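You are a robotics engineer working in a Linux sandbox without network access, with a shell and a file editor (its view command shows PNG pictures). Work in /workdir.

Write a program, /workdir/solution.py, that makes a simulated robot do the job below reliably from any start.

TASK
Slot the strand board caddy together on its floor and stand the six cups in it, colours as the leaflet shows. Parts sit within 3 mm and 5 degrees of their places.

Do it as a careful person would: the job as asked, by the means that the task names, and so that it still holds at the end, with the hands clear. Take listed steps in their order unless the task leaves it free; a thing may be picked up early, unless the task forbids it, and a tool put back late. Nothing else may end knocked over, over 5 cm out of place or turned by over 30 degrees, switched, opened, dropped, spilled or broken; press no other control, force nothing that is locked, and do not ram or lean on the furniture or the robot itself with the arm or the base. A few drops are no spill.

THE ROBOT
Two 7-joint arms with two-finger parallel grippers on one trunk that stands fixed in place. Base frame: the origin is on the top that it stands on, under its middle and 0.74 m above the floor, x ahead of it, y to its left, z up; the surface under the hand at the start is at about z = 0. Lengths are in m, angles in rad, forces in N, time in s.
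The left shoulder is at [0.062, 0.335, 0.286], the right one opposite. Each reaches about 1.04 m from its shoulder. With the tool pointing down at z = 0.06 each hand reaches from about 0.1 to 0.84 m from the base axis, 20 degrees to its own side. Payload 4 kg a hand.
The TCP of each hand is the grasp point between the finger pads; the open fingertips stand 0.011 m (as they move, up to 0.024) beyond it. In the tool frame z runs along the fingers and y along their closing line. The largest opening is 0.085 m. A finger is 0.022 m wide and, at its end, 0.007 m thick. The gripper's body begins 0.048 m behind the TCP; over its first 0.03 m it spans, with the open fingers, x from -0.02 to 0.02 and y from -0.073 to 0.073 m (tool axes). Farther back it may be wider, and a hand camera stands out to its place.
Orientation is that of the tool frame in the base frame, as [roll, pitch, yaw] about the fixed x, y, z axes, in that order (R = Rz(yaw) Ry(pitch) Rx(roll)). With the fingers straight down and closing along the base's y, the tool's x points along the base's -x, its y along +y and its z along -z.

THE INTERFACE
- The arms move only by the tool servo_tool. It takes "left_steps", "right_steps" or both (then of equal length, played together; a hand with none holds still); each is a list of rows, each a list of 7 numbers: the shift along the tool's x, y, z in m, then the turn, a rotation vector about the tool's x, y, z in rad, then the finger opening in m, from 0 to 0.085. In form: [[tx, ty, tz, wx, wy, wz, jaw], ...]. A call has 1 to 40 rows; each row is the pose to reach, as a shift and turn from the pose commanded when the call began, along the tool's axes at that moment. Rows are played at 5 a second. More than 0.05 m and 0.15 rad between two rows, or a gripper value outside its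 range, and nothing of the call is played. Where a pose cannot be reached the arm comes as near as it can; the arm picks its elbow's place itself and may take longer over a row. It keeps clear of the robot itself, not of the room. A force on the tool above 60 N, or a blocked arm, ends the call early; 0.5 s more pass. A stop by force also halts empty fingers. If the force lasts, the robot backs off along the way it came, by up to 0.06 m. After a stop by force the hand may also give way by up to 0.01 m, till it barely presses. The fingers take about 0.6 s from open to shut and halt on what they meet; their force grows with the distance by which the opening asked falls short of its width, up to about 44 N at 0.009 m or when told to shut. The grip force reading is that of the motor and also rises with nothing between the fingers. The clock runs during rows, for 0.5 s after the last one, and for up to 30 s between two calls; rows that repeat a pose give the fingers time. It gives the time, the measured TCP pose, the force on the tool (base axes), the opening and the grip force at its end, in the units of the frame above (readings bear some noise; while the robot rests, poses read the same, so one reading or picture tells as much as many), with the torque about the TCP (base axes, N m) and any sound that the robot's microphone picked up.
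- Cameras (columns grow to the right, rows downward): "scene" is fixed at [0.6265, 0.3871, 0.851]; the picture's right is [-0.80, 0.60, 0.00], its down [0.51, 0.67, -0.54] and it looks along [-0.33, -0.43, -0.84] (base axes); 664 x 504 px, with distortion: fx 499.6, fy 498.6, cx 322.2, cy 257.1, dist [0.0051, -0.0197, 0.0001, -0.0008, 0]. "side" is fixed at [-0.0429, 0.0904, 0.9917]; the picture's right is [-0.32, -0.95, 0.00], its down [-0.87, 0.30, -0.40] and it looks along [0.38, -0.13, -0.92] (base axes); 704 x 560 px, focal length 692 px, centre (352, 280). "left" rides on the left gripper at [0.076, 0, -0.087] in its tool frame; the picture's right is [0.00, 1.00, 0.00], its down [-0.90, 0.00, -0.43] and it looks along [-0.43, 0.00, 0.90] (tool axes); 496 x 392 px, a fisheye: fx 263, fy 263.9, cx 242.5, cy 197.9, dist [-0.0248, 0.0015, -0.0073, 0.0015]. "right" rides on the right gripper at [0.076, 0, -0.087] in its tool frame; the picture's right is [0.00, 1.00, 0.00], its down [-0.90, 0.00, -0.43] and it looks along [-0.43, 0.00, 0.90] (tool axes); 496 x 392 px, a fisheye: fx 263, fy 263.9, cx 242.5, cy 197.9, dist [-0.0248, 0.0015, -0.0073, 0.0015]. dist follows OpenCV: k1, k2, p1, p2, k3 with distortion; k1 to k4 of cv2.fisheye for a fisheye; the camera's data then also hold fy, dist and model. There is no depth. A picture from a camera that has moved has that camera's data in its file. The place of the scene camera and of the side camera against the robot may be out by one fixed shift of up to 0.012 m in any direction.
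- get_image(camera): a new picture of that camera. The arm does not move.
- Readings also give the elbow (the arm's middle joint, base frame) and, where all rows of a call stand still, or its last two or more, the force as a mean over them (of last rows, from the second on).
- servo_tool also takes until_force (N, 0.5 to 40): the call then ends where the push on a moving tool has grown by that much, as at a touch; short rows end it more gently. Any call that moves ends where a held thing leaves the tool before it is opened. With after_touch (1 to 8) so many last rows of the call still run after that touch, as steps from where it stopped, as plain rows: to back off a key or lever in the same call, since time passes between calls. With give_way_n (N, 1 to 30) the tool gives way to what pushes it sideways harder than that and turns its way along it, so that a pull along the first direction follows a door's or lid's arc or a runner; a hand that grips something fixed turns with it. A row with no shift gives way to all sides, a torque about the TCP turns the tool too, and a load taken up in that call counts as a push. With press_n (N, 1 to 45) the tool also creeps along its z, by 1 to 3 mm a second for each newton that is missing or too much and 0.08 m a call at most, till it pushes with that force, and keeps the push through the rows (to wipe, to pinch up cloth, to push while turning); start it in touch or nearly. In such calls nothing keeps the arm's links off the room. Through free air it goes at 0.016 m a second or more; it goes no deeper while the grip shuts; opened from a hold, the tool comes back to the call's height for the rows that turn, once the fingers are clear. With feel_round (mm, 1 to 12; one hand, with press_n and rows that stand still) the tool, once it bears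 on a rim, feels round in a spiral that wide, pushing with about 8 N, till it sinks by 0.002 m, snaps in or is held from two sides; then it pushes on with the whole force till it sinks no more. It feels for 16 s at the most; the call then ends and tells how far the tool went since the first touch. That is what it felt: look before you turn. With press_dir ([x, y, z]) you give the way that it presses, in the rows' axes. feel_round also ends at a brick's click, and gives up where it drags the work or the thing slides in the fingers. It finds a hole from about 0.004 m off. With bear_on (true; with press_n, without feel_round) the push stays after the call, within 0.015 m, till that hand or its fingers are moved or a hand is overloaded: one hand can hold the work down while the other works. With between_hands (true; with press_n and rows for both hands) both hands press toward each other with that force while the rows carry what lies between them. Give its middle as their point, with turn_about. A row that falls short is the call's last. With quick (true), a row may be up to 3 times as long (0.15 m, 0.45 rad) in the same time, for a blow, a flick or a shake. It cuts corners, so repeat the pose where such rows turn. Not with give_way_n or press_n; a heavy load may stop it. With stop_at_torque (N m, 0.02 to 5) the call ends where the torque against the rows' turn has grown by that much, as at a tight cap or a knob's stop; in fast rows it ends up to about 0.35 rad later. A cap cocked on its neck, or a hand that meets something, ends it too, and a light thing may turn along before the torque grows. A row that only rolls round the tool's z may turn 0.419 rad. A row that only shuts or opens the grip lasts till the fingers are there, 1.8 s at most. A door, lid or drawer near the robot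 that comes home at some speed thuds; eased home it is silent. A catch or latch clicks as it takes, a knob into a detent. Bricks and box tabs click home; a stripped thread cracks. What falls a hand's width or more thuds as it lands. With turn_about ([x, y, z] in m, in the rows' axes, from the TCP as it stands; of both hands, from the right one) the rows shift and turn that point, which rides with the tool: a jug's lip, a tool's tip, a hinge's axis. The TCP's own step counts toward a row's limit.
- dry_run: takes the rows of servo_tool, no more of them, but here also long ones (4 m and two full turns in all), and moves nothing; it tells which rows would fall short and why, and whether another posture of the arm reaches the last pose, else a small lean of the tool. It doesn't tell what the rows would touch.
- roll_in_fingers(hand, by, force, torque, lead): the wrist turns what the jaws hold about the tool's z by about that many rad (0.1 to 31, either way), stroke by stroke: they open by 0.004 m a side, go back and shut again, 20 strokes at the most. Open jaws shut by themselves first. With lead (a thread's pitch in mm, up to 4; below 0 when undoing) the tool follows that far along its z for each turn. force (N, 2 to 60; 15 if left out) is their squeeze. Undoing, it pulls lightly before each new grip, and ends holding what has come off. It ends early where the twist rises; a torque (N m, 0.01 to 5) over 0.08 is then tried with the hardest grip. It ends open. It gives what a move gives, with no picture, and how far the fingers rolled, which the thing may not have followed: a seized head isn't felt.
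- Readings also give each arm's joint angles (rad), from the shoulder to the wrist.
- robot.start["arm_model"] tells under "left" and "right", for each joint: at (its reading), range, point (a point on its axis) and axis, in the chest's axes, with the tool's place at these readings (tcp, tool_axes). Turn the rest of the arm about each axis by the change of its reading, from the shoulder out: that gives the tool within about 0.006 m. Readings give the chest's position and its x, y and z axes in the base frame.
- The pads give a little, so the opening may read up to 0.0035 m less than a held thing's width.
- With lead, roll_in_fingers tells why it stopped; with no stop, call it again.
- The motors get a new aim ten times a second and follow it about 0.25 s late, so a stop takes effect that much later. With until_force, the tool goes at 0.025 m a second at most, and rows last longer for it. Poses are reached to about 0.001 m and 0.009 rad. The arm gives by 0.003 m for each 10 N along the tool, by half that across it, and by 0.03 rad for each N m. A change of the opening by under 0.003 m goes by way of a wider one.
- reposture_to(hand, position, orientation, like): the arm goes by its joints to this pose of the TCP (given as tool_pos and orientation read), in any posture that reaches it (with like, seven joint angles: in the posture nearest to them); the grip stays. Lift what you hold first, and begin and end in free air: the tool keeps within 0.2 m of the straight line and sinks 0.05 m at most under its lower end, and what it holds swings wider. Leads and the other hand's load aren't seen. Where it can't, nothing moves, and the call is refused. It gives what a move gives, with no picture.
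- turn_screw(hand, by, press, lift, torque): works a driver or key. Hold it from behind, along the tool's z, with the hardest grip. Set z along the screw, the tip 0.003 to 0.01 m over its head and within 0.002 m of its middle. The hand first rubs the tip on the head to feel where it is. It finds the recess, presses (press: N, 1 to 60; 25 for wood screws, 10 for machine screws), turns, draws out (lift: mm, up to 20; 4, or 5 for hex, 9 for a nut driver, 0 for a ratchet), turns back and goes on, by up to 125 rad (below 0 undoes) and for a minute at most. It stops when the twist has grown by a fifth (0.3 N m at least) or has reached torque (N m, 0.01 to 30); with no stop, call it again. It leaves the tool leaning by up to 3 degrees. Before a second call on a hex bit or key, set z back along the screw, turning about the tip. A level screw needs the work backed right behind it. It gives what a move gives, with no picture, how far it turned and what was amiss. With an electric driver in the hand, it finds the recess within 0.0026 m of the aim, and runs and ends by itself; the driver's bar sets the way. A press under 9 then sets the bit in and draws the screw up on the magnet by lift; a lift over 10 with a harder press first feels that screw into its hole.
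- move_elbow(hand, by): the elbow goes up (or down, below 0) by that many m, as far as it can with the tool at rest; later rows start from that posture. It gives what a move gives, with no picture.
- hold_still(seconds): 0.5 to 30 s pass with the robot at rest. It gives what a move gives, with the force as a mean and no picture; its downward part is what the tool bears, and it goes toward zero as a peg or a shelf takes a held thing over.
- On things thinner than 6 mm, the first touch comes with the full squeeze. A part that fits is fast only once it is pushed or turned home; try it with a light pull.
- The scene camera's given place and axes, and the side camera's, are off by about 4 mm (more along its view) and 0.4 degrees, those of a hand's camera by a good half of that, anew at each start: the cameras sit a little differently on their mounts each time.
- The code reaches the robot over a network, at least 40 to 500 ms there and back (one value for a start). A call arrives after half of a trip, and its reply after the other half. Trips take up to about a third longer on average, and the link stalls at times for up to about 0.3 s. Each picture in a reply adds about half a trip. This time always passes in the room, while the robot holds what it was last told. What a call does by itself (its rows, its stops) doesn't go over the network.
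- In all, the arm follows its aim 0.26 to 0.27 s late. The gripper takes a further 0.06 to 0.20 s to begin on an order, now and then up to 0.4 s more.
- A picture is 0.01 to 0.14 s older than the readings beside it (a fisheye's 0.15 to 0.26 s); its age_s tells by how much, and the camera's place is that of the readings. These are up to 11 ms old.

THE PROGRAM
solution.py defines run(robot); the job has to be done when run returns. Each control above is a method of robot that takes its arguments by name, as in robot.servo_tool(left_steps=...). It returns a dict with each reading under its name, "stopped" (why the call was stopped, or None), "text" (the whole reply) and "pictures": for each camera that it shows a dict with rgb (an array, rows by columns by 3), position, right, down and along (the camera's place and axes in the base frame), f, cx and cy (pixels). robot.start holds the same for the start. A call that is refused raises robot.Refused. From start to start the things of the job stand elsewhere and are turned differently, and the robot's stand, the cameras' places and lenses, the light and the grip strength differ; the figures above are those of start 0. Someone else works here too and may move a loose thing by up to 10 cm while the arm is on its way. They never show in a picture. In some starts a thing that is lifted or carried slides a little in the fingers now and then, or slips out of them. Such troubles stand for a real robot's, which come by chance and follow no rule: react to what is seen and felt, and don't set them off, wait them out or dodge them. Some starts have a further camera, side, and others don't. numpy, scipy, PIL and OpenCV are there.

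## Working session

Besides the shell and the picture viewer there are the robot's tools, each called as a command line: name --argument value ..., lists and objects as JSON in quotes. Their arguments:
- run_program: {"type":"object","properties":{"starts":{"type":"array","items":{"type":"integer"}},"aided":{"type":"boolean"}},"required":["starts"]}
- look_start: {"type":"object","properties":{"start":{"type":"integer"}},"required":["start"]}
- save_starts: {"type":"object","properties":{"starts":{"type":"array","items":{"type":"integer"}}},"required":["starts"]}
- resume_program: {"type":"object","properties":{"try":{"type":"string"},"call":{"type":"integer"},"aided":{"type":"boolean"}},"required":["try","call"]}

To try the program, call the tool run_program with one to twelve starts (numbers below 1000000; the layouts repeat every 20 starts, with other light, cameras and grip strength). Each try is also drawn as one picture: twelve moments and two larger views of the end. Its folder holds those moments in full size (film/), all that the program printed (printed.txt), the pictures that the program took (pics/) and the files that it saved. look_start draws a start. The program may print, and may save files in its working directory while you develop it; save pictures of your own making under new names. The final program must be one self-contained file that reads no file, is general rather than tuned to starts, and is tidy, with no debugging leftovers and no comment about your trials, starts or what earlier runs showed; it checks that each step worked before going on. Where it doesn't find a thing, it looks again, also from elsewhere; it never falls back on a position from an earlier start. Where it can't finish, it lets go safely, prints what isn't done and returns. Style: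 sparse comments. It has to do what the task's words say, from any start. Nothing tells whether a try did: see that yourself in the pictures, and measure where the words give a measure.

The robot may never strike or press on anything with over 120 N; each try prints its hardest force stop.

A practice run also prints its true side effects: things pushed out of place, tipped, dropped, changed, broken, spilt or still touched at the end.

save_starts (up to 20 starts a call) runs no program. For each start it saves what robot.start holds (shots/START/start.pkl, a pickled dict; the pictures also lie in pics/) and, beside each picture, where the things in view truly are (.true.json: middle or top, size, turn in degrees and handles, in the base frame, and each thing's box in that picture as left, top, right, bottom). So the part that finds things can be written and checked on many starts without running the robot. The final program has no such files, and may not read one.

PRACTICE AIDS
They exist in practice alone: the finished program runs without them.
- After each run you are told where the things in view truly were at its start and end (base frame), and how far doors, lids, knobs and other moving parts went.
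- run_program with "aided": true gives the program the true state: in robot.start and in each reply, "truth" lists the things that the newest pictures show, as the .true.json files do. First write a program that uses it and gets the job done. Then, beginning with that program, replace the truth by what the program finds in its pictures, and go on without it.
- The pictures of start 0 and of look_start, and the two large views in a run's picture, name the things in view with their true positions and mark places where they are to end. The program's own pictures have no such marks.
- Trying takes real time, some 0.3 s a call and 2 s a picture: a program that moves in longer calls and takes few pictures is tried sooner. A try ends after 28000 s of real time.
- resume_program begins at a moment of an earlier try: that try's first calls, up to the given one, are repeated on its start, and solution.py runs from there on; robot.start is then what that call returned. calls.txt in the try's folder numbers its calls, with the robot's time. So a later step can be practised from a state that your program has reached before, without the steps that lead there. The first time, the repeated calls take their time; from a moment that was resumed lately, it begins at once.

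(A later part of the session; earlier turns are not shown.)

```bash
cd /workdir && sed -n 1130,1700p final.py
```

```text
        best = min(points[:, 2].min() + 0.002, (self.walls - points[:, :2]).min())
        for planes, low, high in self.bodies:
            near = points[np.all((points > low - within) & (points < high + within), axis=1)]
            if len(near):
                best = min(best, gaps(planes, near).min())
        return best

    def robot_gap(self, points, own):
        return min(segment_gap(points, a, b).min() - r for a, b, r in self.capsules + own)

    def hand_clear(self, arm, T, jaw, margin, own=()):
        points = apply(T, gripper(jaw)[1])
        links = [(arm.shoulder * (1, 1, 0), arm.shoulder, 0.052), *own, *self.other_arm]
        return self.gap(points, 0.02) > margin and self.robot_gap(points[::3], links) > 0.004 + 0.002 * self.spare

    def clear(self, arm, q, T, jaw, margin, load=None, sag=0.0):
        if not arm.in_range(q, 0.06 * self.spare):
            return False
        links, extra = arm.capsules(q), 0.006 * self.spare
        for i, (a, b, radius) in enumerate(links[1:4]):
            points, own = np.linspace(a, b, 12), links[:1] if i == 2 else []
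            if min(self.gap(points, 0.08), self.robot_gap(points, own) - 0.01) < radius + 0.008 + extra:
                return False
        if not self.hand_clear(arm, T, jaw, margin, links[1:2]):
            return False
        if load is not None:
            points = apply(T, load)
            points = np.vstack([points, points - (0, 0, sag)]) if sag else points
            return self.gap(points, 0.02) > margin and self.robot_gap(points, links[:2]) > 0.015
        return True

    def trace(self, arm, q, poses, jaw, margin, load=None, sag=0.0):
        """The joints at the end of these poses, or None if one is out of reach or not clear."""
        for T in poses:
            q = arm.follow(q, T)
            if q is None or not self.clear(arm, q, T, jaw, margin, load, sag):
                return None
        return q

    def ridge(self, poses, points, margin):
        """The poses, each raised no more than it takes for these points of the tool to pass over things."""
        def need(T):
            hull = np.vstack([apply(T, points), apply(T, points) - (0, 0, SAG)])
            return next((rise for rise in np.arange(0, 0.2, 0.02) if self.gap(hull + (0, 0, rise), 0.02) > margin), 0.2)
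        rows = np.arange(len(poses))
        ramps = np.array([need(T) for T in poses]) - 0.017 * np.maximum(0, np.abs(rows[:, None] - rows) - 1)
        rises = np.convolve(np.pad(ramps.max(axis=1), 1, 'edge'), np.ones(3) / 3, 'valid')
        return [raised(T, rise) for T, rise in zip(poses, rises)]

    def crossings(self, arm, q, start, goal, jaw, load, margin):
        """Ways across to try; a load is carried as low as it can be."""
        pace = (0.04, 0.13) if load is None else (0.03, 0.11)
        lowest = max(start[2, 3], goal[2, 3]) if max(start[2, 3], goal[2, 3]) < 0.25 else min(start[2, 3], goal[2, 3])
        styles = [(0, False)] + [(0, True)] * int(max(start[2, 2], goal[2, 2]) > -0.97) + [(0.1, False), (-0.1, False)]
        for bulge, upright in styles:
            if load is not None:
                points = np.vstack([gripper(jaw)[1], load])
                ends = [goal] + [shift(0.012 * np.cos(a), 0.012 * np.sin(a)) @ goal for a in np.arange(8) * np.pi / 4]
                end = max(ends, key=lambda T: min(margin + 0.001, self.gap(apply(T, points), 0.02)))
                yield self.ridge([start] + arm.sweep(q, start, end, bulge, *pace, upright), points, margin)
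            for rise in (0, 0.03, 0.06, 0.1, 0.15, 0.22):
                over = [raised(T, max(0, lowest + rise - T[2, 3])) for T in (start, goal)]
                yield over[:1] + arm.sweep(q, *over, bulge, *pace, upright)

    def route(self, arm, q, start, goal, jaw, load=None):
        """The lowest clear way up, across and down: its poses and the joints at its end, or None."""
        step, spare = 0.04 if load is None else 0.03, 0.002 * self.spare
        end = arm.reach(q, arm.sweep(q, start, goal, 0, 0.08, 0.3))
        if end is not None and not self.clear(arm, end, goal, jaw, 0.001, load):
            return None
        for across in self.crossings(arm, q, start, goal, jaw, load, 0.013 + spare):
            legs = [(straight(start, across[0], step), -0.002, 0), (across[1:], 0.013 + spare, SAG),
                    (straight(across[-1], goal, step), 0.001 + spare, 0)]
            end = q
            for poses, margin, sag in legs:
                end = None if end is None else self.trace(arm, end, poses, jaw, margin, load, sag)
            if end is not None:
                return [T for leg in legs for T in leg[0]], end
        return None


class Driver:
    """Moves the arms and takes pictures."""

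    def __init__(self, robot):
        self.robot = robot
        self.arms = [Arm(name, robot.start) for name in ('left', 'right')]
        self.fixed = {name: Mount() for name in robot.start['pictures'] if name not in ('left', 'right')}
        self.things = [Body('foot', np.eye(4), colour='robot')]
        self.walls = np.array([0.68, max(0.435, self.arms[0].pose[1, 3] + 0.3)])
        self.reply, self.active, self.latest = robot.start, None, None

    def other(self, arm):
        return self.arms[1 - self.arms.index(arm)]

    def note(self, reply):
        self.reply = reply
        for arm in self.arms:
            arm.update(reply)
        return reply['stopped']

    def room(self, arm, without=None):
        other = self.other(arm)
        bodies = [b for b in self.things if b not in (without, arm.held)] + [hand_body(other.pose, other.opening)]
        return Room(bodies, other.capsules(other.joints)[:4], self.walls)

    def play(self, arm, poses, rest=0, **options):
        """Follow the poses; gives the reason if the arm was stopped."""
        poses, stopped = list(poses) or [arm.aim], None
        poses += poses[-1:] * rest
        while poses and not stopped:
            n = next((i for i, T in enumerate(poses[:40]) if apart(arm.aim, T)[1] > 2.9), 40)
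            part, poses = poses[:n], poses[n:]
            way = [arm.aim] + part
            rows = [[*map(float, twist(inv(arm.aim) @ T)), float(arm.jaw)] for T in part]
            stopped = self.note(self.robot.servo_tool(**{arm.name + '_steps': rows}, **options))
            if stopped and 'lies on the row' in stopped:
                marks = [blend(a, b)(f) for a, b in zip(way, way[1:]) for f in np.linspace(0, 1, 11)]
                arm.aim = min(marks, key=lambda T: np.dot(apart(T, arm.pose), (1, 0.02)))
            else:
                arm.aim = arm.pose if stopped else part[-1]
            self.check_holds(arm, way)
        return stopped

    def check_holds(self, moved, way):
        for arm in self.arms:
            if arm.held and arm.opening < 0.5 * arm.grip.width:
                way = way if arm is moved else [arm.pose]
                now = np.argmin([apart(T, arm.pose)[0] for T in way])
                raise Lost(arm, [way[max(0, now - rows)][:3, 3] for rows in (3, 9, 0)])

    @staticmethod
    def trim(arm, share=1.0):
        """In free air, take up what the commanded pose has drifted from the measured one."""
        arm.aim = blend(arm.aim, arm.pose)(share)

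    def settle(self, arm, goal, slack=0.004):
        for _ in range(4):
            if np.all(np.less(apart(arm.pose, goal), (slack, 6 * slack))):
                self.trim(arm, 0.7)
                return True
            before = arm.pose
            if self.play(arm, [arm.aim], rest=3):
                return False
            if np.all(np.less(apart(arm.pose, before), (0.0004, 0.002))):
                if apart(arm.pose, goal)[0] > 0.03:
                    break
                self.trim(arm)
                if self.play(arm, straight(arm.aim, goal), rest=2):
                    return False
        self.trim(arm)
        return np.all(np.less(apart(arm.pose, goal), (2 * slack, 12 * slack)))

    def glide(self, arm, poses):
        stopped = self.play(arm, poses, rest=3)
        if stopped:
            raise Trouble(f'the {arm.name} arm was stopped on its way: {stopped}')

    def rise(self, arm, height, way=(0, 0, 1)):
        """Straight up, or along the given way, slowly at first."""
        clear, end = (shift(*np.multiply(way, d)) @ arm.aim for d in (min(height, 0.03), height))
        self.play(arm, straight(arm.aim, clear, 0.008) + straight(clear, end), rest=2)

    def lift_elbow(self, arm, slack):
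        way = arm.elbow(arm.elbow_up(arm.joints)) - arm.elbow(arm.joints)
        if np.linalg.norm(way) > slack:
            with contextlib.suppress(self.robot.Refused):
                self.note(self.robot.move_elbow(hand=arm.name, by=float(way[2] + 0.02)))
            self.trim(arm)

    def travel(self, arm, goal, jaw=None):
        """Go to a pose through free air; False if there is no clear way."""
        width = arm.opening if arm.held else jaw or arm.jaw
        load = None if arm.held is None else apply(arm.held.local, arm.held.shape.skin)
        room = self.room(arm)
        for attempt in range(5):
            self.lift_elbow(arm, 0.015 if attempt else 0.08)
            if found := room.route(arm, arm.joints, arm.aim, goal, width, load):
                arm.jaw = jaw or arm.jaw
                self.glide(arm, found[0])
                return self.settle(arm, goal)
            if attempt in (1, 2, 3):  # The elbow drifts on a long way: go half of it and lift the elbow anew.
                if not (ideal := room.route(arm, arm.elbow_up(arm.joints), arm.aim, goal, width, load)):
                    break
                half = ideal[0][:len(ideal[0]) // 2]
                if room.trace(arm, arm.joints, half, width, -0.002, load) is not None:
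                    arm.jaw = jaw or arm.jaw
                    self.glide(arm, half)
        return False

    def set_jaw(self, arm, jaw):
        arm.jaw = jaw
        self.play(arm, [arm.aim], rest=3)

    def as_view(self, name, picture):
        links = POLE + [link for arm in self.arms for link in arm.capsules(arm.joints)[:3 if arm.name == name else 5]]
        if name in self.fixed:
            return View(picture, self.fixed[name], links=links)
        arm = next(arm for arm in self.arms if arm.name == name)
        arm.pose = camera_pose(picture) @ inv(arm.camera)
        return View(picture, arm.mount, arm.pose, arm.opening, links)

    def view(self, name):
        self.latest = self.as_view(name, self.robot.get_image(camera=name)['pictures'][name])
        return self.latest

    def unpark(self, arm):
        if apart(arm.aim, arm.parked)[0] < 0.03:
            self.glide(arm, arm.sweep(arm.joints, arm.aim, arm.ready))

    def get_ready(self, arm):
        """Draw the hand up and in, and bring the arm to its ready pose with the elbow on top."""
        radius, bearing, z, *turn = arm.polar(arm.aim)
        self.glide(arm, straight(arm.aim, arm.from_polar(min(radius, 0.48), bearing, max(z, 0.38), *turn)))
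        twisted = arm.joints[1] < 0 or abs(arm.joints[2]) > 1
        if twisted or not self.travel(arm, arm.ready) or np.abs(arm.joints - arm.ready_joints).max() > 0.7:
            self.reposture(arm)

    def reposture(self, arm):
        orientation = Rotation.from_matrix(arm.ready[:3, :3]).as_euler('xyz')
        try:
            self.note(self.robot.reposture_to(hand=arm.name, position=arm.ready[:3, 3].tolist(),
                                              orientation=orientation.tolist(), like=arm.ready_joints.tolist()))
        except self.robot.Refused as refusal:
            raise Trouble(f'the {arm.name} arm cannot get out of the way') from refusal
        self.trim(arm)

    def park(self, arm):
        if apart(arm.aim, arm.parked)[0] > 0.03:
            if not self.travel(arm, arm.ready):
                raise Trouble(f'the {arm.name} arm cannot get out of the way')
            self.lift_elbow(arm, 0.015)
            self.glide(arm, arm.sweep(arm.joints, arm.aim, arm.parked))


# ---------------------------------------------------------------- keeping track

IN_FINGERS = np.array([0.003, 0.0005, 0.006, 0.005, 0.06, 0.005])


class Watcher(Driver):
    """Finds the things and follows where they go."""

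    def family(self, root):
        return [b for b in self.things if root in lineage(b)]

    def roots(self):
        return [b for b in self.things if b.parent is None and not b.astray and b.kind not in ('foot', 'leaflet')]

    def over(self, arm, point, z, yaw):
        way = point[:2] - arm.shoulder[:2]
        return arm.from_polar(np.clip(np.linalg.norm(way), 0.24, 0.64), np.arctan2(way[1], way[0]), z, yaw, 0, 0)

    def survey(self):
        views = [self.as_view(name, picture) for name, picture in self.robot.start['pictures'].items()]
        for arm in sorted(self.arms, key=lambda a: a.pose[1, 3] / a.shoulder[1]):
            self.get_ready(arm)
        for radius, bearing, yaw in ((0.27, -0.35, 1.9), (0.3, -0.6, -1.0), (0.4, 0.0, -1.9)):
            for arm in self.arms:
                side = np.sign(arm.shoulder[1])
                for goal in (arm.from_polar(radius, bearing * side, 0.42, yaw * side, 0, 0), arm.ready):
                    if self.travel(arm, goal):
                        views.append(self.view(arm.name))
            views += [self.view(name) for name in self.fixed]
            found = Findings(views)
            if not found.missing:
                break
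        else:
            raise Trouble('not found: ' + ', '.join(found.missing))
        self.found, self.floor, self.rack, self.walls = found, found.floor, found.rack, found.table
        self.things += [found.floor, found.rack] + found.boards + found.cups + found.leaflets
        for arm in sorted(self.arms, key=lambda a: -np.linalg.norm(a.shoulder - self.rack.pose[:3, 3])):
            self.take_arm(arm)
            self.calibrate(arm)

    def calibrate(self, arm):
        """See the floor from four sides to learn how the hand's camera sits."""
        for _ in range(3):
            views = []
            for yaw, z, back in ((1.9, 0.13, 0.0), (0.6, 0.2, 0.09), (-0.6, 0.13, 0.0), (-1.9, 0.2, 0.09)):
                goal = self.over(arm, self.floor.pose[:3, 3], z, yaw)
                if any(self.travel(arm, goal @ shift(x), 0.085) for x in (back, 0)):
                    views.append(self.view(arm.name))
            fit = Fit(views, [self.floor], self.things, {self.floor: PLANAR, arm.mount: MOUNT_PLAY}, ROUGH)
            if len(views) > 1 and min(fit.agreement(view=view)[0] for view in views) > 0.6:
                return
            fit.undo()
            self.search(arm, self.floor)
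        raise Trouble(f'the {arm.name} camera does not agree with itself on the floor')

    def handy_arm(self, point, favoured, favour):
        return min(self.arms, key=lambda arm: abs(np.linalg.norm(arm.shoulder - point) - 0.5) - favour * (arm is favoured))

    def take_arm(self, arm):
        self.park(self.other(arm))
        self.unpark(arm)
        self.active = arm

    def rate(self, view, root, reaches):
        """Fit a thing to a view; gives how well its edges and colours bear the fit out, from 0 to 2."""
        family = self.family(root)
        fit = Fit([view], family, self.things, {root: PLANAR}, reaches)
        agreement, count = fit.agreement()
        return (agreement + likeness([view], family, self.things)[0]) * (count > 14 and agreement > 0.35)

    def locate(self, view, root, reaches=ROUGH):
        """Measure a thing where it was, or else find it round there."""
        was = root.local
        best_score, best = self.rate(view, root, reaches), root.local
        if best_score < 1.65:
            chart = Chart([view], was[:2, 3] - 0.32, was[:2, 3] + 0.32)
            twins = [b for b in self.things if b is not root and (b.kind, b.colour) == (root.kind, root.colour)]
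            for _, T in standing_guesses(chart, root, 3):
                for turn in {'cup': (0, 0.5, -0.5), 'floor': (0,), 'rack': np.arange(4) * np.pi / 2}[root.kind]:
                    root.local = T @ flat(0, 0, turn)
                    score = self.rate(view, root, ROUGH) - 0.05
                    free = all(apart(root.pose, b.pose)[0] > 0.04 for b in twins) and apart(root.pose, was)[0] < 0.2
                    if free and score > best_score and likeness([view], self.family(root), self.things)[1] > 0.3:
                        best, best_score = root.local, score
        root.local = best if best_score > 1.25 else was
        return best_score > 1.25

    def search(self, arm, root):
        """Look for a thing from higher up and from other sides."""
        for z, yaw in ((0.3, 0.0), (0.34, 1.7), (0.34, -1.7)):
            if self.travel(arm, self.over(arm, root.pose[:3, 3], z, yaw)):
                if self.locate(self.view(arm.name), root):
                    return
        if root.kind != 'cup':
            raise Trouble(f'the {root} is not to be seen')
        self.find_fallen(arm, root, [root.middle])

    def stereo_pairs(self, arm, spot, height):
        pairs = []
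        for yaw in (1.9, 0, -1.9):
            goals = [self.over(arm, spot, height, yaw) @ shift(0.024, y) for y in (-0.025, 0.025)]
            pairs.append([self.view(arm.name) for goal in goals if self.travel(arm, goal, 0.085)])
        return [pair for pair in pairs if len(pair) == 2]

    def find_fallen(self, arm, body, spots):
        """Find a thing that may lie anyhow, first near these spots and then all round them."""
        body.parent, body.astray = None, True
        self.things = [b for b in self.things if b is not body]
        spots = list(spots) + [spots[0] + (x, y, 0) for x, y in ((0, 0.2), (0, -0.2), (0.15, 0), (-0.15, 0))]
        for attempt in range(8):
            spot = np.r_[spots[0][:2], 0.03]
            if attempt > 1:
                arm = self.handy_arm(spot, self.other(arm), 0.15 * (attempt == 2))
            self.take_arm(arm)
            pairs = self.stereo_pairs(arm, spot, 0.2) or self.stereo_pairs(arm, spot, 0.3)
            for root in self.roots() if pairs else ():
                sights = [likeness(pair[:1], self.family(root), self.things)[1] for pair in pairs]
                if max(sights) > 0.6 and np.linalg.norm(root.middle - spot) < 0.3:
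                    self.locate(pairs[np.argmax(sights)][0], root)
            score = (find_cup if body.kind == 'cup' else find_board)(body, pairs, self.things, spot) if pairs else 0
            off = np.linalg.norm((body.middle - spot)[:2])
            if score > (1.45 if body.kind == 'cup' else 1.0) and off < 0.14:
                self.things.append(body)
                return
            spots = [body.middle] + spots[1:] if score > 0.9 and off > 0.07 else spots[1:] + spots[:1]
        raise Trouble(f'the {body} has fallen and is not to be seen')

    def look_round(self, arm, body, above, jaw):
        """Measure a thing that is astray from about the pose above its grip; False if it is not as expected."""
        views = [self.view(arm.name) for y in (-0.035, 0.035, 0) if self.travel(arm, above @ shift(0, y), jaw)]
        other = self.other(arm)
        fit = Fit(views, [body], self.things + [hand_body(other.pose, other.opening)], {body: ANY_WAY / 3}, ROUGH)
        agreement, count = fit.agreement()
        if agreement < 0.5 or count < 30:
            fit.undo()
        return agreement >= 0.5 and count >= 30

    def watch(self, view):
        """Follow things that are no longer where they stood; gives those that cannot be found in this view."""
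        gone = []
        for root in self.roots():
            share, sight = likeness([view], self.family(root), self.things)
            if sight > 0.5 and share < 0.5 + 0.1 * (root.kind != 'cup'):
                if not self.locate(view, root):
                    gone.append(root)
        return gone

    def follow_held(self, arm, view):
        body = arm.held
        was = body.local
        if arm.grain is None:
            pads = Body('cup', np.eye(4), arm)
            body.parent = pads
            match = Fit([view], [body], self.things, {pads: IN_FINGERS}, ROUGH[1:]).agreement()[0]
            slide = twist(pads.local)
            turned, sunk = abs(slide[4]) > 0.055, arm.pose[2, :3] @ slide[:3] < -0.003
            body.parent = arm
            if match > 0.6 and (turned or sunk):
                body.local = frame(slide[:3], slide[3:] * turned) @ was
        else:
            pose, match = arm.grain.slid(view, was)
            body.local = pose if match > 0.25 else was

    def glance(self, arm, root):
        """Measure anew what the hand holds and the thing that it touches."""
        view = self.view(arm.name)
        self.follow_held(arm, view)
        fit = Fit([view], self.family(root), self.things, {root: PLANAR}, FINE)
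        if fit.agreement()[0] < 0.55:
            fit.undo()

    def look(self, arm, root, reaches=FINE):
        """Measure a thing, and what the hand holds, anew; False if the thing was far from where it stood."""
        view, was = self.view(arm.name), root.pose
        if arm.held:
            self.follow_held(arm, view)
        gone = self.watch(view) if self.locate(view, root, reaches) else [root]
        if gone:
            self.rise(arm, 0.05)
        for thing in gone:
            if thing is root or not arm.held:
                self.search(arm, thing)
        gone = [thing for thing in gone if thing is root or not arm.held]
        return not gone and apart(was, root.pose)[0] < 0.012


# ---------------------------------------------------------------- grips and places

LIFT = 0.075


class Grip:
    """A tool pose in a thing's frame, with the opening to come with and the width between the pads."""

    def __init__(self, pad, inset, jaw, width, cost, drop=0.0):
        self.pose = pad @ shift(z=inset - tip_reach(width))
        self.jaw, self.width, self.cost, self.drop = jaw, width, cost, drop


def board_grips(kind):
    top, depths = {'side': (WALL, (0.035, 0.028)), 'cross': (WALL, (0.024,)), 'handle': (0.12, (0.036, 0.024))}[kind]
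    for depth, flip, lean in itertools.product(depths, (0, np.pi), (0, 0.17, -0.17, 0.35, -0.35, 0.52, -0.52)):
        height = top - depth + 0.012 * np.cos(lean) + 0.011 * abs(np.sin(lean))
        yield Grip(pointing_down((0, 0, height), flip, lean), 0.012, 0.022, THICK, 6 * lean ** 2 + 60 * (depths[0] - depth))


def cup_grips():
    slope = CUP_HALF * (1 - CUP_TAPER) / CUP_TOP
    for drop, quarter, lean in itertools.product((0.007, 0), range(4), (0, 0.2, -0.2, 0.45, -0.45, 0.7, -0.7)):
        turn, cost = flat(0, 0, quarter * np.pi / 2), 10 * lean ** 2 + (drop == 0)
        height = CUP_TOP - 0.0142 - drop + 0.007 * np.cos(lean) + 0.011 * abs(np.sin(lean))
        yield Grip(turn @ pointing_down((0, 0, height), 0, lean), 0.007, 0.066, 2 * CUP_HALF, cost, drop)
        wall = turn @ frame((0, CUP_HALF - 0.001 - slope * drop, height), (-slope, 0, 0))
        for flip in (0, np.pi):
            yield Grip(wall @ pointing_down((0, 0, 0), flip, lean), 0.007, 0.014, 0.0028, 0.7 + cost, drop)


def rough_board_grips(kind):
    """Across the board's width from either face, and across its thickness from all round."""
    spans = {'side': [(0.063, -TAB, WALL), (0.015, 0, WALL)], 'cross': [(0.047, 0, WALL), (0.018, 0, WALL)],
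             'handle': [(0.025, 0.1, 0.12), (0.014, 0, 0.074), (0.103, 0, WALL)]}[kind]
    for (x, low, high), end, face, flip, lean in itertools.product(spans, (-1, 1), (-1, 1), (0, np.pi), (0, 0.3, -0.3)):
        spot = frame((end * x, 0, (low + high) / 2), (face * np.pi / 2, 0, 0))
        pad = spot @ pointing_down((0, 0, 0.011 * abs(np.sin(lean))), flip, lean)
        for inset, cost in ((0.009, 0), (0.002, 0.5)):
            yield Grip(pad, inset, min(0.085, high - low + 0.011), high - low, 150 * x ** 2 + 12 * lean ** 2 + cost)
    shape = SHAPES[kind]
    patch = np.array(list(itertools.product(np.arange(-0.01, 0.011, 0.004), [0], np.arange(-0.026, 0, 0.004))))
    for lean, offset in itertools.product(np.arange(0, 6.2, np.pi / 8), np.arange(-0.09, 0.1, 0.03)):
        for depth in np.arange(-0.12, 0.04, 0.003):
            tip = pointing_down(shape.middle, 0, lean) @ shift(offset, 0, depth)
            if (gaps(shape.planes, apply(tip, patch)) < 0.0005).sum() >= 20:
                cost = 0.5 + 150 * (offset ** 2 + depth ** 2)
                yield from (Grip(tip @ flat(0, 0, flip), 0, 0.019, THICK, cost) for flip in (0, np.pi))
                break


def rough_cup_grips():
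    for quarter, lean, inset in itertools.product(range(4), np.arange(0, 6.2, np.pi / 12), (0.003, -0.008)):
        yield Grip(pointing_down((0, 0, CUP_TOP / 2), quarter * np.pi / 2, lean), inset, 0.064, 0.0492, 1 + (inset < 0))


def keeping_off(kind, grips):
    """Those grips in which the hand's body and camera keep off the thing."""
    return [g for g in grips if gaps(gripper(g.width)[0][:5], apply(inv(g.pose), SHAPES[kind].skin)).min() > 0.012]


GRIPS = {kind: keeping_off(kind, cup_grips() if kind == 'cup' else board_grips(kind))
         for kind in ('side', 'cross', 'handle', 'cup')}


def rough_grips(kind):
    """Grips that will do to pick up a thing that is astray."""
    return keeping_off(kind, rough_cup_grips() if kind == 'cup' else rough_board_grips(kind))


class Place:
    """Where a thing is to go, in its parent's frame. At entry above that it may first touch; at rim it must fit."""

    def __init__(self, parent, local, entry=0.0, rim=None, aside=0.0, lie=np.eye(4)):
        self.parent, self.local, self.entry, self.aside, self.lie = parent, local, entry, aside, lie
        self.rim = entry if rim is None else rim

    def pose(self, turn, offset=np.eye(4)):
        return (np.eye(4) if self.parent is None else self.parent.pose) @ self.local @ offset @ flat(0, 0, turn) @ self.lie

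    def hover(self, turn):
        return self.pose(turn, shift(0, self.aside, self.entry + 0.03))


def lying(kind, roll):
    """The pose of a thing that rests at the origin, rolled about its x."""
    shape = SHAPES[kind]
    T = frame(turn=(roll, 0, 0)) @ shift(*-shape.middle)
    return raised(T, -apply(T, shape.corners)[:, 2].min())


class Move:
    def __init__(self, arm, body, grip, place, turn):
        self.arm, self.body, self.grip, self.place, self.turn = arm, body, grip, place, turn
        self.drop = grip.drop if place.entry else 0.0

    def short_of_grip(self, distance):
        pick = self.body.pose @ self.grip.pose
        return pick @ shift(z=-distance) if self.body.astray else raised(pick, distance)

    def poses(self):
        """Above the thing, on it, above its place and in its place."""
        put = raised(self.place.pose(self.turn) @ self.grip.pose, self.drop)
        return self.short_of_grip(LIFT), self.short_of_grip(0), self.place.hover(self.turn) @ self.grip.pose, put

    def cost(self, which=(0, 1, 2, 3)):
        poses, total = self.poses(), self.grip.cost
        for i in which:
            total += self.arm.strain(poses[i]) / 2 if np.isfinite(total) else 0
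        return total


class Planner(Watcher):
    """Chooses arm, grip and way."""

    def __init__(self, robot):
        super().__init__(robot)
        self.mishaps, self.known, self.floor_shift = [], {}, None

    def rooms(self, arm, body, joints=None, hands=()):
        """The room with the thing and without it; the other arm is parked unless its joints are given."""
        other = self.other(arm)
        links = other.capsules(other.park_joints) if joints is None else other.capsules(joints)[:4]
        return [Room([b for b in self.things if b is not without] + list(hands), links, self.walls, True)
                for without in (None, body)]

    def lift_off(self, move, room, pick):
        """The way up with the thing in hand; a loose one may be drawn away from what overhangs it."""
        load = apply(move.body.pose, move.body.shape.skin[::2]) + (0, 0, 0.01)
        slants = [(0, 0)] + [(0.012, 0), (-0.012, 0), (0, 0.012), (0, -0.012)] * (move.body.parent is None)

        def gap(slant):
            return min(0.005, *(room.gap(load + (*slant, z), 0.01) for z in (0.003, 0.03, 0.06)))
        bend = shift(*max(slants, key=gap), 0.015) @ pick
        clear = raised(bend, 0.015)
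        return straight(pick, bend, 0.006) + straight(bend, clear, 0.01) + straight(clear, raised(bend, LIFT - 0.015))

    def descent(self, arm, upper, lower, jaw, room, free):
        """The joints above a pose that the empty hand can get down to, or None."""
        key = arm, room, jaw, tuple(lower.round(4).ravel())
            start = (arm.elbow_up(arm.joints), arm.aim) if arm is self.active else (arm.ready_joints, arm.ready)
            way = free.hand_clear(arm, lower, jaw, 0.002) and room.route(arm, *start, upper, jaw)
            clear = way and free.trace(arm, way[1], straight(upper, lower), jaw, 0.002) is not None
            self.known[key] = way[1] if clear else None

    def reaches(self, move, room, free):
        above, pick = move.poses()[:2]
        if free.hand_clear(move.arm, pick, move.grip.width, 0.001):
```

```bash
cd /workdir && sed -n 1700,2280p final.py
```

```text
        if free.hand_clear(move.arm, pick, move.grip.width, 0.001):
            return self.descent(move.arm, above, pick, move.grip.jaw, room, free)
        return None

    def feasible(self, move, room, free, onward=None):
        """The joints at the end of the move, or None if it cannot be made."""
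        arm, jaw, onward = move.arm, move.grip.jaw, onward or free
        _, pick, hover, put = move.poses()
        if not (free.hand_clear(arm, pick, jaw, 0.002) and onward.hand_clear(arm, put, jaw, 0.002)):
            return None
        if self.descent(arm, hover, put, jaw, onward, onward) is None or (q := self.reaches(move, room, free)) is None:
            return None
        lifted = self.lift_off(move, onward, pick)[-1]
        q = onward.trace(arm, q, [lifted], jaw, 0.002)
        load = apply(inv(move.grip.pose), move.body.shape.skin)
        way = None if q is None else onward.route(arm, arm.elbow_up(q), lifted, hover, jaw, load)
        return way and onward.trace(arm, way[1], straight(hover, put), jaw, 0.002)

    def plan(self, bodies, places, grips=None, turns=None):
        """The easiest move of one of these things to one of these places, or None."""
        options, rooms, self.known = [], {}, {}
        for arm, body in itertools.product(self.arms, bodies):
            rooms[arm, body] = self.rooms(arm, body)
            for grip in grips or GRIPS[body.kind]:
                moves = [Move(arm, body, grip, place, turn) for place in places for turn in turns or body.turns]
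                in_reach = moves and np.isfinite(moves[0].cost((0, 1)))
                if in_reach and rooms[arm, body][1].hand_clear(arm, moves[0].poses()[1], grip.jaw, 0.002):
                    for move in moves:
                        yaws = [arm.polar(T)[3] for T in move.poses()[1::2]]
                        extra = 0.5 * (arm is not self.active) + 3 * self.mishaps.count((arm, body, grip))
                        options.append((move.cost() + extra + 0.05 * abs(yaws[0] - yaws[1]), move))
        options = sorted((option for option in options if np.isfinite(option[0])), key=lambda option: option[0])
        return next((m for _, m in options if self.feasible(m, *rooms[m.arm, m.body]) is not None), None)

    def way_in(self, arm, body, grips, places, room):
        """The easiest move with one of these grips whose end the arm can get to, or None."""
        moves = [Move(arm, body, grip, place, turn) for grip in grips for place in places for turn in body.turns]
        costs = [places.index(move.place) + move.cost((2, 3)) for move in moves]
        moves = [moves[i] for i in np.argsort(costs) if np.isfinite(costs[i])]
        return next((m for m in moves if self.descent(arm, *m.poses()[2:], m.grip.jaw, room, room) is not None), None)

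    def hand_over_options(self, giver, body, places):
        taker, (room, free) = self.other(giver), self.rooms(giver, body)
        spots = ((0.38, 0, 0.24), (0.3, 0, 0.3), (0.46, 0, 0.32), (0.38, 0.1, 0.3), (0.38, -0.1, 0.3))
        air = [Place(None, flat(x, y, yaw, z), lie=frame(turn=(roll, 0, 0)) @ shift(*-body.shape.middle))
               for x, y, z in spots for yaw in np.arange(12) * np.pi / 6 for roll in np.arange(-2, 3) * np.pi / 4]
        onward = self.rooms(taker, body)[1]
        seconds = [(move, move.cost((2, 3)) + np.array([taker.strain(spot.pose(0) @ grip.pose) for spot in air]))
                   for grip in GRIPS[body.kind] if (move := self.way_in(taker, body, [grip], places, onward))]
        firsts, count = [Move(giver, body, grip, air[0], 0) for grip in rough_grips(body.kind)], 0
        for first in sorted(firsts, key=lambda move: move.cost((0, 1))):
            grip, cost = first.grip, first.cost((0, 1)) + 3 * self.mishaps.count((giver, body, first.grip))
            if count == 10 or not np.isfinite(cost):
                return
            if not free.hand_clear(giver, first.poses()[1], grip.jaw, 0.002):
                continue
            mates = [second for second in seconds if hands_apart(grip, second[0].grip)]
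            if mates and self.reaches(first, room, free) is not None:
                count += 1
                strains = np.array([giver.strain(spot.pose(0) @ grip.pose) for spot in air])
                costs = cost + strains + [mate[1] for mate in mates]
                for i, j in zip(*np.unravel_index(np.argsort(costs, axis=None)[:12], costs.shape)):
                    yield costs[i, j], Move(giver, body, grip, air[j], 0), mates[i][0], (room, free), onward

    def plan_hand_over(self, body, places):
        """One arm's move into the air and the other's from there, or None."""
        self.known, was = {}, body.local
        options = [o for giver in self.arms for o in self.hand_over_options(giver, body, places) if np.isfinite(o[0])]
        for _, first, second, rooms, onward in sorted(options, key=lambda option: option[0]):
            joints = self.feasible(first, *rooms)
            if joints is not None:
                body.local, active, self.active = first.place.pose(0), self.active, None
                hand = hand_body(body.local @ first.grip.pose, first.grip.width)
                works = self.feasible(second, *self.rooms(second.arm, body, joints, [hand]), onward) is not None
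                body.local, self.active = was, active
                if works:
                    return first, second
        return None

    def table_places(self, body, roll=0.0, count=10):
        """Bare places on the table, those first that both arms reach best."""
        room, lie = Room([b for b in self.things if b is not body], [], self.walls), lying(body.kind, roll)
        size = {'cup': 0.065, 'handle': 0.08}.get(body.kind, 0.045)
        half = 0 if body.kind == 'cup' else body.shape.corners[:, 0].max() - 0.02
        line = np.unique([(x, 0, 0.012) for x in np.linspace(-half, half, 5)], axis=0)
        rings = [(r * np.cos(a), r * np.sin(a), 0) for r in (0.02, size / 2, size) for a in np.arange(0, 6.2, 0.3)]
        patch, turns, spots = (line[:, None] + rings).reshape(-1, 3), range(4 if half else 1), []
        for x, y, turn in itertools.product(np.arange(0.09, 0.66, 0.03), np.arange(-0.51, 0.6, 0.03), turns):
            T = flat(x, y, heading(self.floor.pose) + turn * np.pi / 4)
            if all(self.found.bare_round(*p[:2]) > size for p in apply(T, line)):
                if room.gap(apply(T, patch), 0.02) > 0.008 and room.robot_gap(apply(T, patch), []) > 0.03:
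                    spots.append((max(abs(np.hypot(*(arm.shoulder[:2] - (x, y))) - 0.42) for arm in self.arms), T))
        spread = []
        for _, T in sorted(spots, key=lambda spot: spot[0]):
            if all(apart(T, other)[0] > 0.055 for other in spread):
                spread.append(T)
        return [Place(None, T, lie=lie) for T in spread[:count]]

    def stations(self, body):
        """Where a thing can be stood for a while."""
        if body.kind == 'cup':
            return self.table_places(body)
        taken = [round(b.local[1, 3] / RACK_PITCH) + 3 for b in self.things if b.parent is self.rack]
        return [Place(self.rack, rack_slot(i, body.kind), RACK_TOP - RACK_FOOT) for i, made_for in enumerate(RACK_ORDER)
                if i not in taken and (made_for == 'cross') == (body.kind == 'cross')]

    def plan_retrieval(self, body, places):
        """The moves that take a thing that is astray to its place, or at least to where it lies better."""
        for goals in (places, self.stations(body)):
            if move := self.plan([body], goals):
                return [move]
        if body.kind == 'cup':
            moves = self.plan_righting(body)
        else:
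            moves = self.plan_hand_over(body, places + self.stations(body)) or self.plan_clearing(body)
        if not moves:
            raise Trouble(f'the {body} lies where no hand can take it')
        return moves

    def plan_clearing(self, body):
        """Stand a board on the bare table, or else lay it there."""
        for roll in (0, np.pi / 2, -np.pi / 2):
            spots = [s for s in self.table_places(body, roll) if np.linalg.norm(s.local[:2, 3] - body.middle[:2]) > 0.05]
            if move := self.plan([body], spots[:5], rough_grips(body.kind)):
                return [move]
        return None

    def plan_righting(self, body):
        """Stand a cup upright, or else lay it where that can be done."""
        grips, was = rough_grips('cup'), body.local
        if move := self.plan([body], self.table_places(body, 0, 6), grips):
            return [move]
        for spot, turn in itertools.product(self.table_places(body, np.pi / 2, 6), body.turns):
            if move := self.plan([body], [spot], grips, [turn]):
                body.local = spot.pose(turn)
                onward = self.plan([body], self.table_places(body, 0, 3), grips)
                body.local = was
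                if onward:
                    return [move]
        return None


def hands_apart(first, second):
    """Whether two hands can come to and hold one thing with these grips."""
    way = [inv(first.pose) @ second.pose @ shift(z=-d) for d in (0, 0.03, 0.06)]
    return all(gaps(gripper(first.jaw)[0], apply(T, gripper(second.jaw)[1])).min() > 0.012 for T in way)


# ---------------------------------------------------------------- handling

def steps(start, goal, step):
    n = int(np.ceil(apart(start, goal)[0] / step))
    return [blend(start, goal)(f) for f in np.linspace(0, 1, n + 1)[1:]]


class Handler(Planner):
    """Takes things and puts them in place."""
    chance = np.random.default_rng(1)

    def come_near(self, move):
        """Bring the open hand to just short of its grip; False if the thing is not as the plan expects."""
        arm, body, jaw = move.arm, move.body, move.grip.jaw
        if not self.travel(arm, move.short_of_grip(LIFT), jaw):
            raise Trouble(f'there is no way to the {body}')
        if body.astray:
            if self.look_round(arm, body, move.short_of_grip(LIFT), jaw):
                return self.travel(arm, move.short_of_grip(LIFT), jaw)
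            if body.parent is None:
                self.find_fallen(arm, body, [body.middle])
            return False
        if not self.look(arm, body.parent or body, ROUGH):
            return False
        stopped = self.play(arm, straight(arm.aim, move.short_of_grip(0.04), 0.015), rest=3)
        if stopped or not self.look(arm, body.parent or body):
            self.rise(arm, 0.04)
            return False
        self.trim(arm, 0.7)
        return True

    def pick(self, move):
        """Take the thing, also from the other hand; False if that did not work."""
        arm, body, grip, giver = move.arm, move.body, move.grip, self.other(move.arm)
        if not self.come_near(move):
            return False
        bend, pick = move.short_of_grip(0.036), move.short_of_grip(0)
        back = unit(bend[:3, 3] - pick[:3, 3])
        self.play(arm, steps(arm.aim, bend, 0.004) + steps(bend, pick, 0.004), rest=1, until_force=7)
        if (arm.pose - pick)[:3, 3] @ back < 0.004:
            self.set_jaw(arm, 0.0)
        if not max(grip.width - 0.004, 0.6 * grip.width) < arm.opening < grip.width + 0.003:
            self.mishaps.append((arm, body, grip))
            self.set_jaw(arm, grip.jaw)
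            self.rise(arm, LIFT, back)
            return False
        way = [] if giver.held else self.lift_off(move, self.room(arm, body), arm.aim)
        off = twist(inv(arm.pose) @ body.pose @ grip.pose) * (1, 0, 1, 0, 1, 0)
        body.parent, body.local = arm, frame(off[:3], off[3:]) @ inv(grip.pose)
        arm.held, arm.grip, arm.grain = body, grip, None
        if giver.held:
            giver.held = None
            self.set_jaw(giver, giver.grip.jaw)
            self.rise(giver, 0.07, -giver.aim[:3, 2])
        if body.kind != 'cup' and grip in GRIPS[body.kind]:
            self.mark_held(arm)
        self.play(arm, way, rest=2)
        return True

    def mark_held(self, arm):
        view, body = self.view(arm.name), arm.held
        fit = Fit([view], [body], self.things, {body: (0.001, 0.0004, 0, 0, 0, 0.003)}, FINE)
        if fit.agreement()[0] < 0.7:
            fit.undo()
        arm.grain = Grain(view, body)

    @staticmethod
    def height(move):
        return move.body.pose[2, 3] - move.place.pose(0)[2, 3]

    @staticmethod
    def goal(move, height, offset=(0, 0, 0)):
        return move.place.pose(move.turn, flat(*offset, height)) @ inv(move.body.local)

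    def rub(self, move, size):
        """Slide the board about on the rim under a light push, so that it drops in where it fits."""
        arm = move.arm
        for phase in self.chance.uniform(0, 2 * np.pi, (4, 3)):
            offsets = size * np.sin(phase + np.outer(range(14), (0.4, 0.95, 0.6))) * (0.0016, 0.0012, 0.009)
            way = [self.goal(move, self.height(move), offset) for offset in offsets]
            self.play(arm, way, press_n=2.5, press_dir=(-arm.aim[2, :3]).tolist())
            arm.aim = raised(arm.aim, arm.pose[2, 3] - arm.aim[2, 3])
            if self.height(move) < move.place.rim - 0.003:
                return

    def enter(self, move):
        """Bring the board's joints in, never pushing hard enough to turn it in the fingers."""
        arm, body, place = move.arm, move.body, move.place
        for size in (1, 1.4, 1, 1.8, 1, 1.4, 2):
            held = body.local
            self.play(arm, steps(arm.aim, self.goal(move, place.entry + 0.004), 0.004), rest=2, until_force=7)
            self.trim(arm, 0.5)
            start = self.goal(move, self.height(move))
            self.play(arm, [start] + steps(start, self.goal(move, place.rim - 0.005), 0.0012), rest=1, until_force=3.5)
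            if self.height(move) > place.rim - 0.003:
                self.rub(move, size)
            self.glance(arm, place.parent)
            if self.height(move) < place.rim - 0.003 and apart(held, body.local)[1] < 0.015 and self.push_home(move):
                return True
            self.draw_out(move, 0.008)
            if not self.look(arm, place.parent):
                break
        return False

    def draw_out(self, move, clearance):
        arm = move.arm
        self.trim(arm)
        lift = max(0.004, move.place.entry + clearance - self.height(move))
        self.play(arm, steps(arm.aim, raised(arm.aim, lift), 0.003), rest=2)

    def push_home(self, move):
        arm, held = move.arm, move.body.local
        for force in (6, 10, 14):
            self.play(arm, steps(arm.aim, raised(arm.aim, -self.height(move) - 0.004), 0.002), rest=1, until_force=force)
            if self.height(move) > 0.002:
                self.glance(arm, move.place.parent)
            if self.height(move) <= 0.002:
                return True
            if apart(held, move.body.local)[1] > 0.025:
                break
            self.trim(arm)
            wiggle = 0.001 * np.array([(1, 0, -1), (0, 1, -1), (-1, 0, -1), (0, -1, -1), (0, 0, -1)])
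            self.play(arm, [arm.aim @ frame(step) for step in wiggle], rest=1)
        return False

    def lower(self, move):
        """Lower a cup into its cell, or a thing onto the table."""
        arm, place = move.arm, move.place
        for x, y in ((0, 0), (0, 0), (0.003, 0), (-0.003, 0), (0, 0.003), (0, -0.003)):
            top = self.goal(move, place.entry + 0.004, (x, y, 0))
            bottom = self.goal(move, -0.003, (x, y, 0))
            bottom[2, 3] = max(bottom[2, 3], move.poses()[3][2, 3] - 0.002)
            self.play(arm, steps(arm.aim, top, 0.004) + steps(top, bottom, 0.003), rest=1, until_force=5)
            if place.parent is None:
                return True
            if self.height(move) < 0.022:
                self.centre(move)
                return True
            self.play(arm, steps(arm.aim, raised(arm.aim, 0.015), 0.005), rest=2)
            self.glance(arm, place.parent)
        return False

    def centre(self, move):
        """Bring a cup to the very middle of its cell."""
        arm = move.arm
        self.glance(arm, move.place.parent)
        for _ in range(3):
            goal = self.goal(move, max(self.height(move), 0.001))
            if np.linalg.norm((move.body.pose - move.place.pose(0))[:2, 3]) < 0.0006:
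                return
            self.trim(arm)
            self.play(arm, [goal], rest=2, until_force=4)

    def let_go(self, move):
        arm, body, place = move.arm, move.body, move.place
        body.put(place.pose(move.turn), place.parent)
        body.astray, arm.held = place.parent is None and (body.kind != 'cup' or place.lie[2, 2] < 0.9), None
        self.set_jaw(arm, move.grip.jaw)
        self.rise(arm, 0.06)

    def put(self, move):
        arm, body, place = move.arm, move.body, move.place
        for _ in range(4):
            if not self.travel(arm, place.hover(move.turn) @ inv(body.local)):
                raise Trouble(f'there is no way to the place of the {body}')
            if place.parent is None or self.look(arm, place.parent, ROUGH):
                break
        else:
            raise Trouble(f'the place of the {body} is not to be seen')
        if not (self.lower(move) if body.kind == 'cup' or place.parent is None else self.enter(move)):
            self.draw_out(move, 0.03)
            raise Trouble(f'the {body} does not go in')
        if place.parent is self.floor and self.floor_shift is not None:
            self.slide_floor(move)
        self.let_go(move)

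    def slide_floor(self, move):
        """Draw the floor along by the board that stands in it."""
        arm, start, way, self.floor_shift = move.arm, move.arm.pose, self.floor_shift, None
        self.trim(arm)
        self.play(arm, steps(arm.aim, raised(way @ arm.aim, 0.002), 0.003), rest=2, until_force=10)
        self.floor.local = shift(*(arm.pose - start)[:2, 3]) @ self.floor.local
        self.glance(arm, self.floor)
        self.push_home(move)

    def set_down(self, arm):
        """Put what the hand holds on the table, or else back in the rack."""
        body, room = arm.held, self.room(arm)
        rolls = sorted(np.arange(4) * np.pi / 2, key=lambda roll: (lying(body.kind, roll) @ inv(body.local))[2, 2])
        places = self.table_places(body, 0 if arm.grip in GRIPS[body.kind] else rolls[0])
        places += self.stations(body) if arm.grain else []
        load = apply(body.local, body.shape.skin)
        for place, turn in itertools.product(places, body.turns):
            move = Move(arm, body, arm.grip, place, turn)
            hover, put = move.poses()[2:]
            way = np.isfinite(move.cost((2, 3))) and room.route(arm, arm.joints, arm.aim, hover, arm.opening, load)
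            if way and room.trace(arm, way[1], straight(hover, put), arm.grip.jaw, 0.001) is not None:
                return self.put(move)
        raise Trouble(f'there is no room to set the {body} down')

    def carry_out(self, moves):
        """Make one move, or two with a hand-over between them; False if the thing was not taken."""
        first, last = moves[0], moves[-1]
        self.take_arm(first.arm)
        if not self.pick(first):
            return False
        if last is not first:
            if not self.travel(first.arm, first.poses()[3]):
                raise Trouble(f'there is no way to hand the {first.body} over')
            self.unpark(last.arm)
            if not (self.pick(last) or self.pick(last)):
                raise Trouble(f'the {last.arm.name} hand cannot take the {first.body} over')
            self.take_arm(last.arm)
        self.put(last)
        if not last.body.astray:
            self.look(last.arm, last.place.parent or last.body)
        return True

    def recover(self, trouble):
        """Free the hands after a mishap, and find what has fallen."""
        if not isinstance(trouble, Lost):
            arm = next((arm for arm in self.arms if arm.held), self.active)
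            try:
                self.rise(arm, 0.03)
                if arm.held:
                    self.take_arm(arm)
                    self.set_down(arm)
                return
            except Lost as lost:
                trouble = lost
        arm = trouble.arm
        body, arm.held = arm.held, None
        self.things.remove(body)
        self.rise(arm, 0.07)
        self.find_fallen(arm, body, trouble.spots)


# ---------------------------------------------------------------- the job

ALLOWED, ASIDE = np.array([0.003, np.radians(5)]), 0.005
CUP_PLAY, BOARD_PLAY = (0.002, 0.002, 0.0005, 0.01, 0.01, 0.05), (0.001, 0.0005, 0.003, 0.01, 0.02, 0.005)


class Job(Handler):
    def __init__(self, robot):
        super().__init__(robot)
        self.stages, self.placed = [], {}

    @property
    def done(self):
        return {part: place for part, place in self.placed.items() if part.parent is self.floor}

    def lay_out(self):
        """The leaflet's steps: kind, colour and places."""
        floor, crosswise = self.floor, [flat(x * PITCH, 0, np.pi / 2) for x in (-1.5, -0.5, 0.5, 1.5)]
        self.stages = [('side', 'wood', [Place(floor, shift(0, y, 0), TAB) for y in (-PITCH, PITCH)]),
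                      ('cross', 'wood', [Place(floor, T, WALL, WALL / 2) for T in crosswise]),
                      ('handle', 'wood', [Place(floor, np.eye(4), WALL, WALL / 2)])]
        for column, (row, side) in itertools.product((1, 0, 2), enumerate((1, -1))):
            place = Place(floor, shift((column - 1) * PITCH, side * PITCH / 2, 0), WALL, aside=side * ASIDE)
            self.stages.append(('cup', self.found.pattern[3 * row + column], [place]))

    def cells_in_reach(self, way):
        """Whether, with the floor shifted so, a hand could bring a cup into each cell with room to spare."""
        floor = Body('floor', way @ self.floor.pose)
        parts = [Body(kind, place.local, floor) for kind, _, places in self.stages for place in places]
        scene = [b for b in self.things if b.kind in ('foot', 'rack', 'leaflet')] + [floor]
        for i, cup in list(enumerate(parts))[-6:]:
            place = Place(floor, cup.local, WALL, aside=ASIDE * np.sign(cup.local[1, 3]))
            for arm in self.arms:
                links = [(a, b, radius + 0.007) for a, b, radius in self.other(arm).capsules(self.other(arm).park_joints)]
                if self.way_in(arm, cup, GRIPS['cup'], [place], Room(scene + parts[:i], links, self.walls, True)):
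                    break
            else:
                return False
        return True

    def make_room(self):
        """If the floor lies too near the robot, choose a small shift for it over bare table."""
        if self.cells_in_reach(np.eye(4)):
            return
        room = Room([b for b in self.things if b is not self.floor], [], self.walls)
        for angle in (0, 0.6, -0.6, 1.2, -1.2, 1.8, -1.8, np.pi):
            way = shift(0.038 * np.cos(angle), 0.038 * np.sin(angle))
            points = apply(way @ self.floor.pose, self.floor.shape.skin) + (0, 0, 0.012)
            clear = min(room.gap(points, 0.02), *(self.found.bare_round(*p[:2]) for p in points)) > 0.01
            if clear and self.cells_in_reach(way):
                self.floor_shift = way
                return

    def transfer(self, bodies, places):
        """Bring one of the things to one of the places; gives the move, or None if none is possible."""
        trouble = Trouble(f'the {bodies[0]} cannot be brought to its place')
        for _ in range(10):
            astray = [body for body in bodies if body.astray]
            moves = self.plan_retrieval(astray[0], places) if astray else [self.plan(bodies, places)]
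            if moves[0] is None:
                return None
            try:
                if self.carry_out(moves) and moves[-1].place in places:
                    return moves[-1]
            except Trouble as mishap:
                trouble = mishap
                self.mishaps += [(move.arm, move.body, move.grip) for move in moves]
                self.recover(mishap)
        raise trouble

    def fill(self, kind, colour, places):
        for _ in range(12):
            free = [place for place in places if place not in self.done.values()]
            if not free:
                return
            bodies = [b for b in self.things if (b.kind, b.colour) == (kind, colour) and b not in self.done]
            if not bodies:
                raise Trouble(f'a {name_of(kind, colour)} is missing')
            if move := self.transfer(bodies, free):
                self.placed[move.body] = move.place
                self.measure(move.arm, [self.latest], [move.body])
                self.touch_up(move.body, 0.6 if kind == 'cup' else 0.9)
            elif not (kind == 'cross' and self.shift_handle()) and not self.relay(bodies, free):
                break
        raise Trouble(f'no arm can bring the {bodies[0]} to its place')

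    def misfit(self, part):
        """How far a part sits from its place, as a share of what is allowed."""
        return np.max(part.off(self.placed[part].pose(0)) / ALLOWED)

    def touch_up(self, part, limit):
        for _ in range(2):
            if part in self.done and self.misfit(part) > limit and (move := self.transfer([part], [self.placed[part]])):
                self.measure(move.arm, [self.latest], [part])

    def measure(self, arm, views, parts):
        """See how parts sit in the caddy, and look for those that are not there."""
        plays = {part: CUP_PLAY if part.kind == 'cup' else BOARD_PLAY for part in parts}
        fit = Fit(views, self.family(self.floor), self.things, {self.floor: PLANAR, **plays}, FINE)
        if sunk := [part for part in parts if part.local[2, 3] < -0.0007]:
            fit.undo()
            for part in sunk:  # It can be no lower than flat on the floor.
                part.local = flat(*part.local[:2, 3], heading(part.local))
                plays[part] = np.multiply(plays[part], (1, 1, 0, 0, 0, 1))
            fit = Fit(views, self.family(self.floor), self.things, {self.floor: PLANAR, **plays}, FINE)
        for part in parts:
            share, sight = likeness(views, [part], self.things)
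            if sight > 0.15 and (share < 0.5 or fit.agreement(part)[0] < 0.3):
                self.find_fallen(arm, part, [part.middle])
                part.astray = self.misfit(part) > 2.5
                part.put(part.pose, None if part.astray else self.floor)
            elif part.kind != 'cup' and len(views) == 1 and self.misfit(part) < 0.9:
                part.local = fit.origin[part]

    def shift_handle(self):
        """The tall handle board keeps the hand off its neighbours in the rack."""
        handle = self.found.boards[-1]
        return handle.local[1, 3] > 0.1 and any(self.transfer([handle], [slot]) for slot in self.stations(handle))

    def relay(self, bodies, places):
        """Stand one of the things where it can be taken on from."""
        body = bodies[0]
        for station in self.stations(body):
            was = body.parent, body.local
            body.put(station.pose(0), station.parent)
            onward = self.plan([body], places)
            body.parent, body.local = was
            if onward and self.transfer(bodies, [station]):
                return True
        return False

    def inspect(self):
        """Look the caddy over from three sides."""
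        arm = self.handy_arm(self.floor.middle, self.active, 0.1)
        self.take_arm(arm)
        goals = [self.over(arm, self.floor.middle, 0.2, yaw) @ shift(0.03) for yaw in (1.9, 0, -1.9)]
        views = [self.view(arm.name) for goal in goals if self.travel(arm, goal, 0.085)]
        if not (views and self.locate(views[0], self.floor)):
            raise Trouble('the caddy cannot be looked over')
        self.measure(arm, views, list(self.done))

    def assemble(self):
        self.survey()
        self.lay_out()
        self.make_room()
        boards, cups = self.stages[:3], self.stages[3:]
        for stage in boards:
            self.fill(*stage)
        self.inspect()
        if len(self.undone()) > len(cups):
            raise Trouble('the boards do not sit as they should')
        for _ in range(3):
            for stage in cups:
                try:
                    self.fill(*stage)
                except Trouble as trouble:
                    if any(arm.held for arm in self.arms):
                        raise
                    print(f'Going on, though {trouble}.')
            self.inspect()
            for part in self.done:
                if part.kind == 'cup':
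                    self.touch_up(part, 0.75)
            if not self.undone():
                return

    def stand_back(self):
        """Let go of what is held, where it cannot fall far, and take the hands away."""
        for arm in sorted(self.arms, key=lambda a: a.pose[2, 3]):
            if arm.held:
                with contextlib.suppress(Trouble, self.robot.Refused):
                    self.set_down(arm)
            if arm.held:
                arm.held = None
                self.play(arm, steps(arm.aim, raised(arm.aim, -arm.aim[2, 3]), 0.004), until_force=5)
                self.set_jaw(arm, arm.grip.jaw)
            self.rise(arm, max(0.0, 0.28 - arm.aim[2, 3]))

    def undone(self):
        good = [place for part, place in self.done.items() if self.misfit(part) <= 1]
        names = [name_of(kind, colour) for kind, colour, places in self.stages for place in places if place not in good]
        return names if self.stages else ['all parts']


def run(robot):
    job = Job(robot)
    try:
        job.assemble()
    except Exception as trouble:
        print(f'Stopped: {trouble}.')
    with contextlib.suppress(Trouble, robot.Refused):
        job.stand_back()
    undone = ', '.join(job.undone())
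    print(f'Not in place: {undone}.' if undone else 'The caddy is together and the six cups stand in it.')
```

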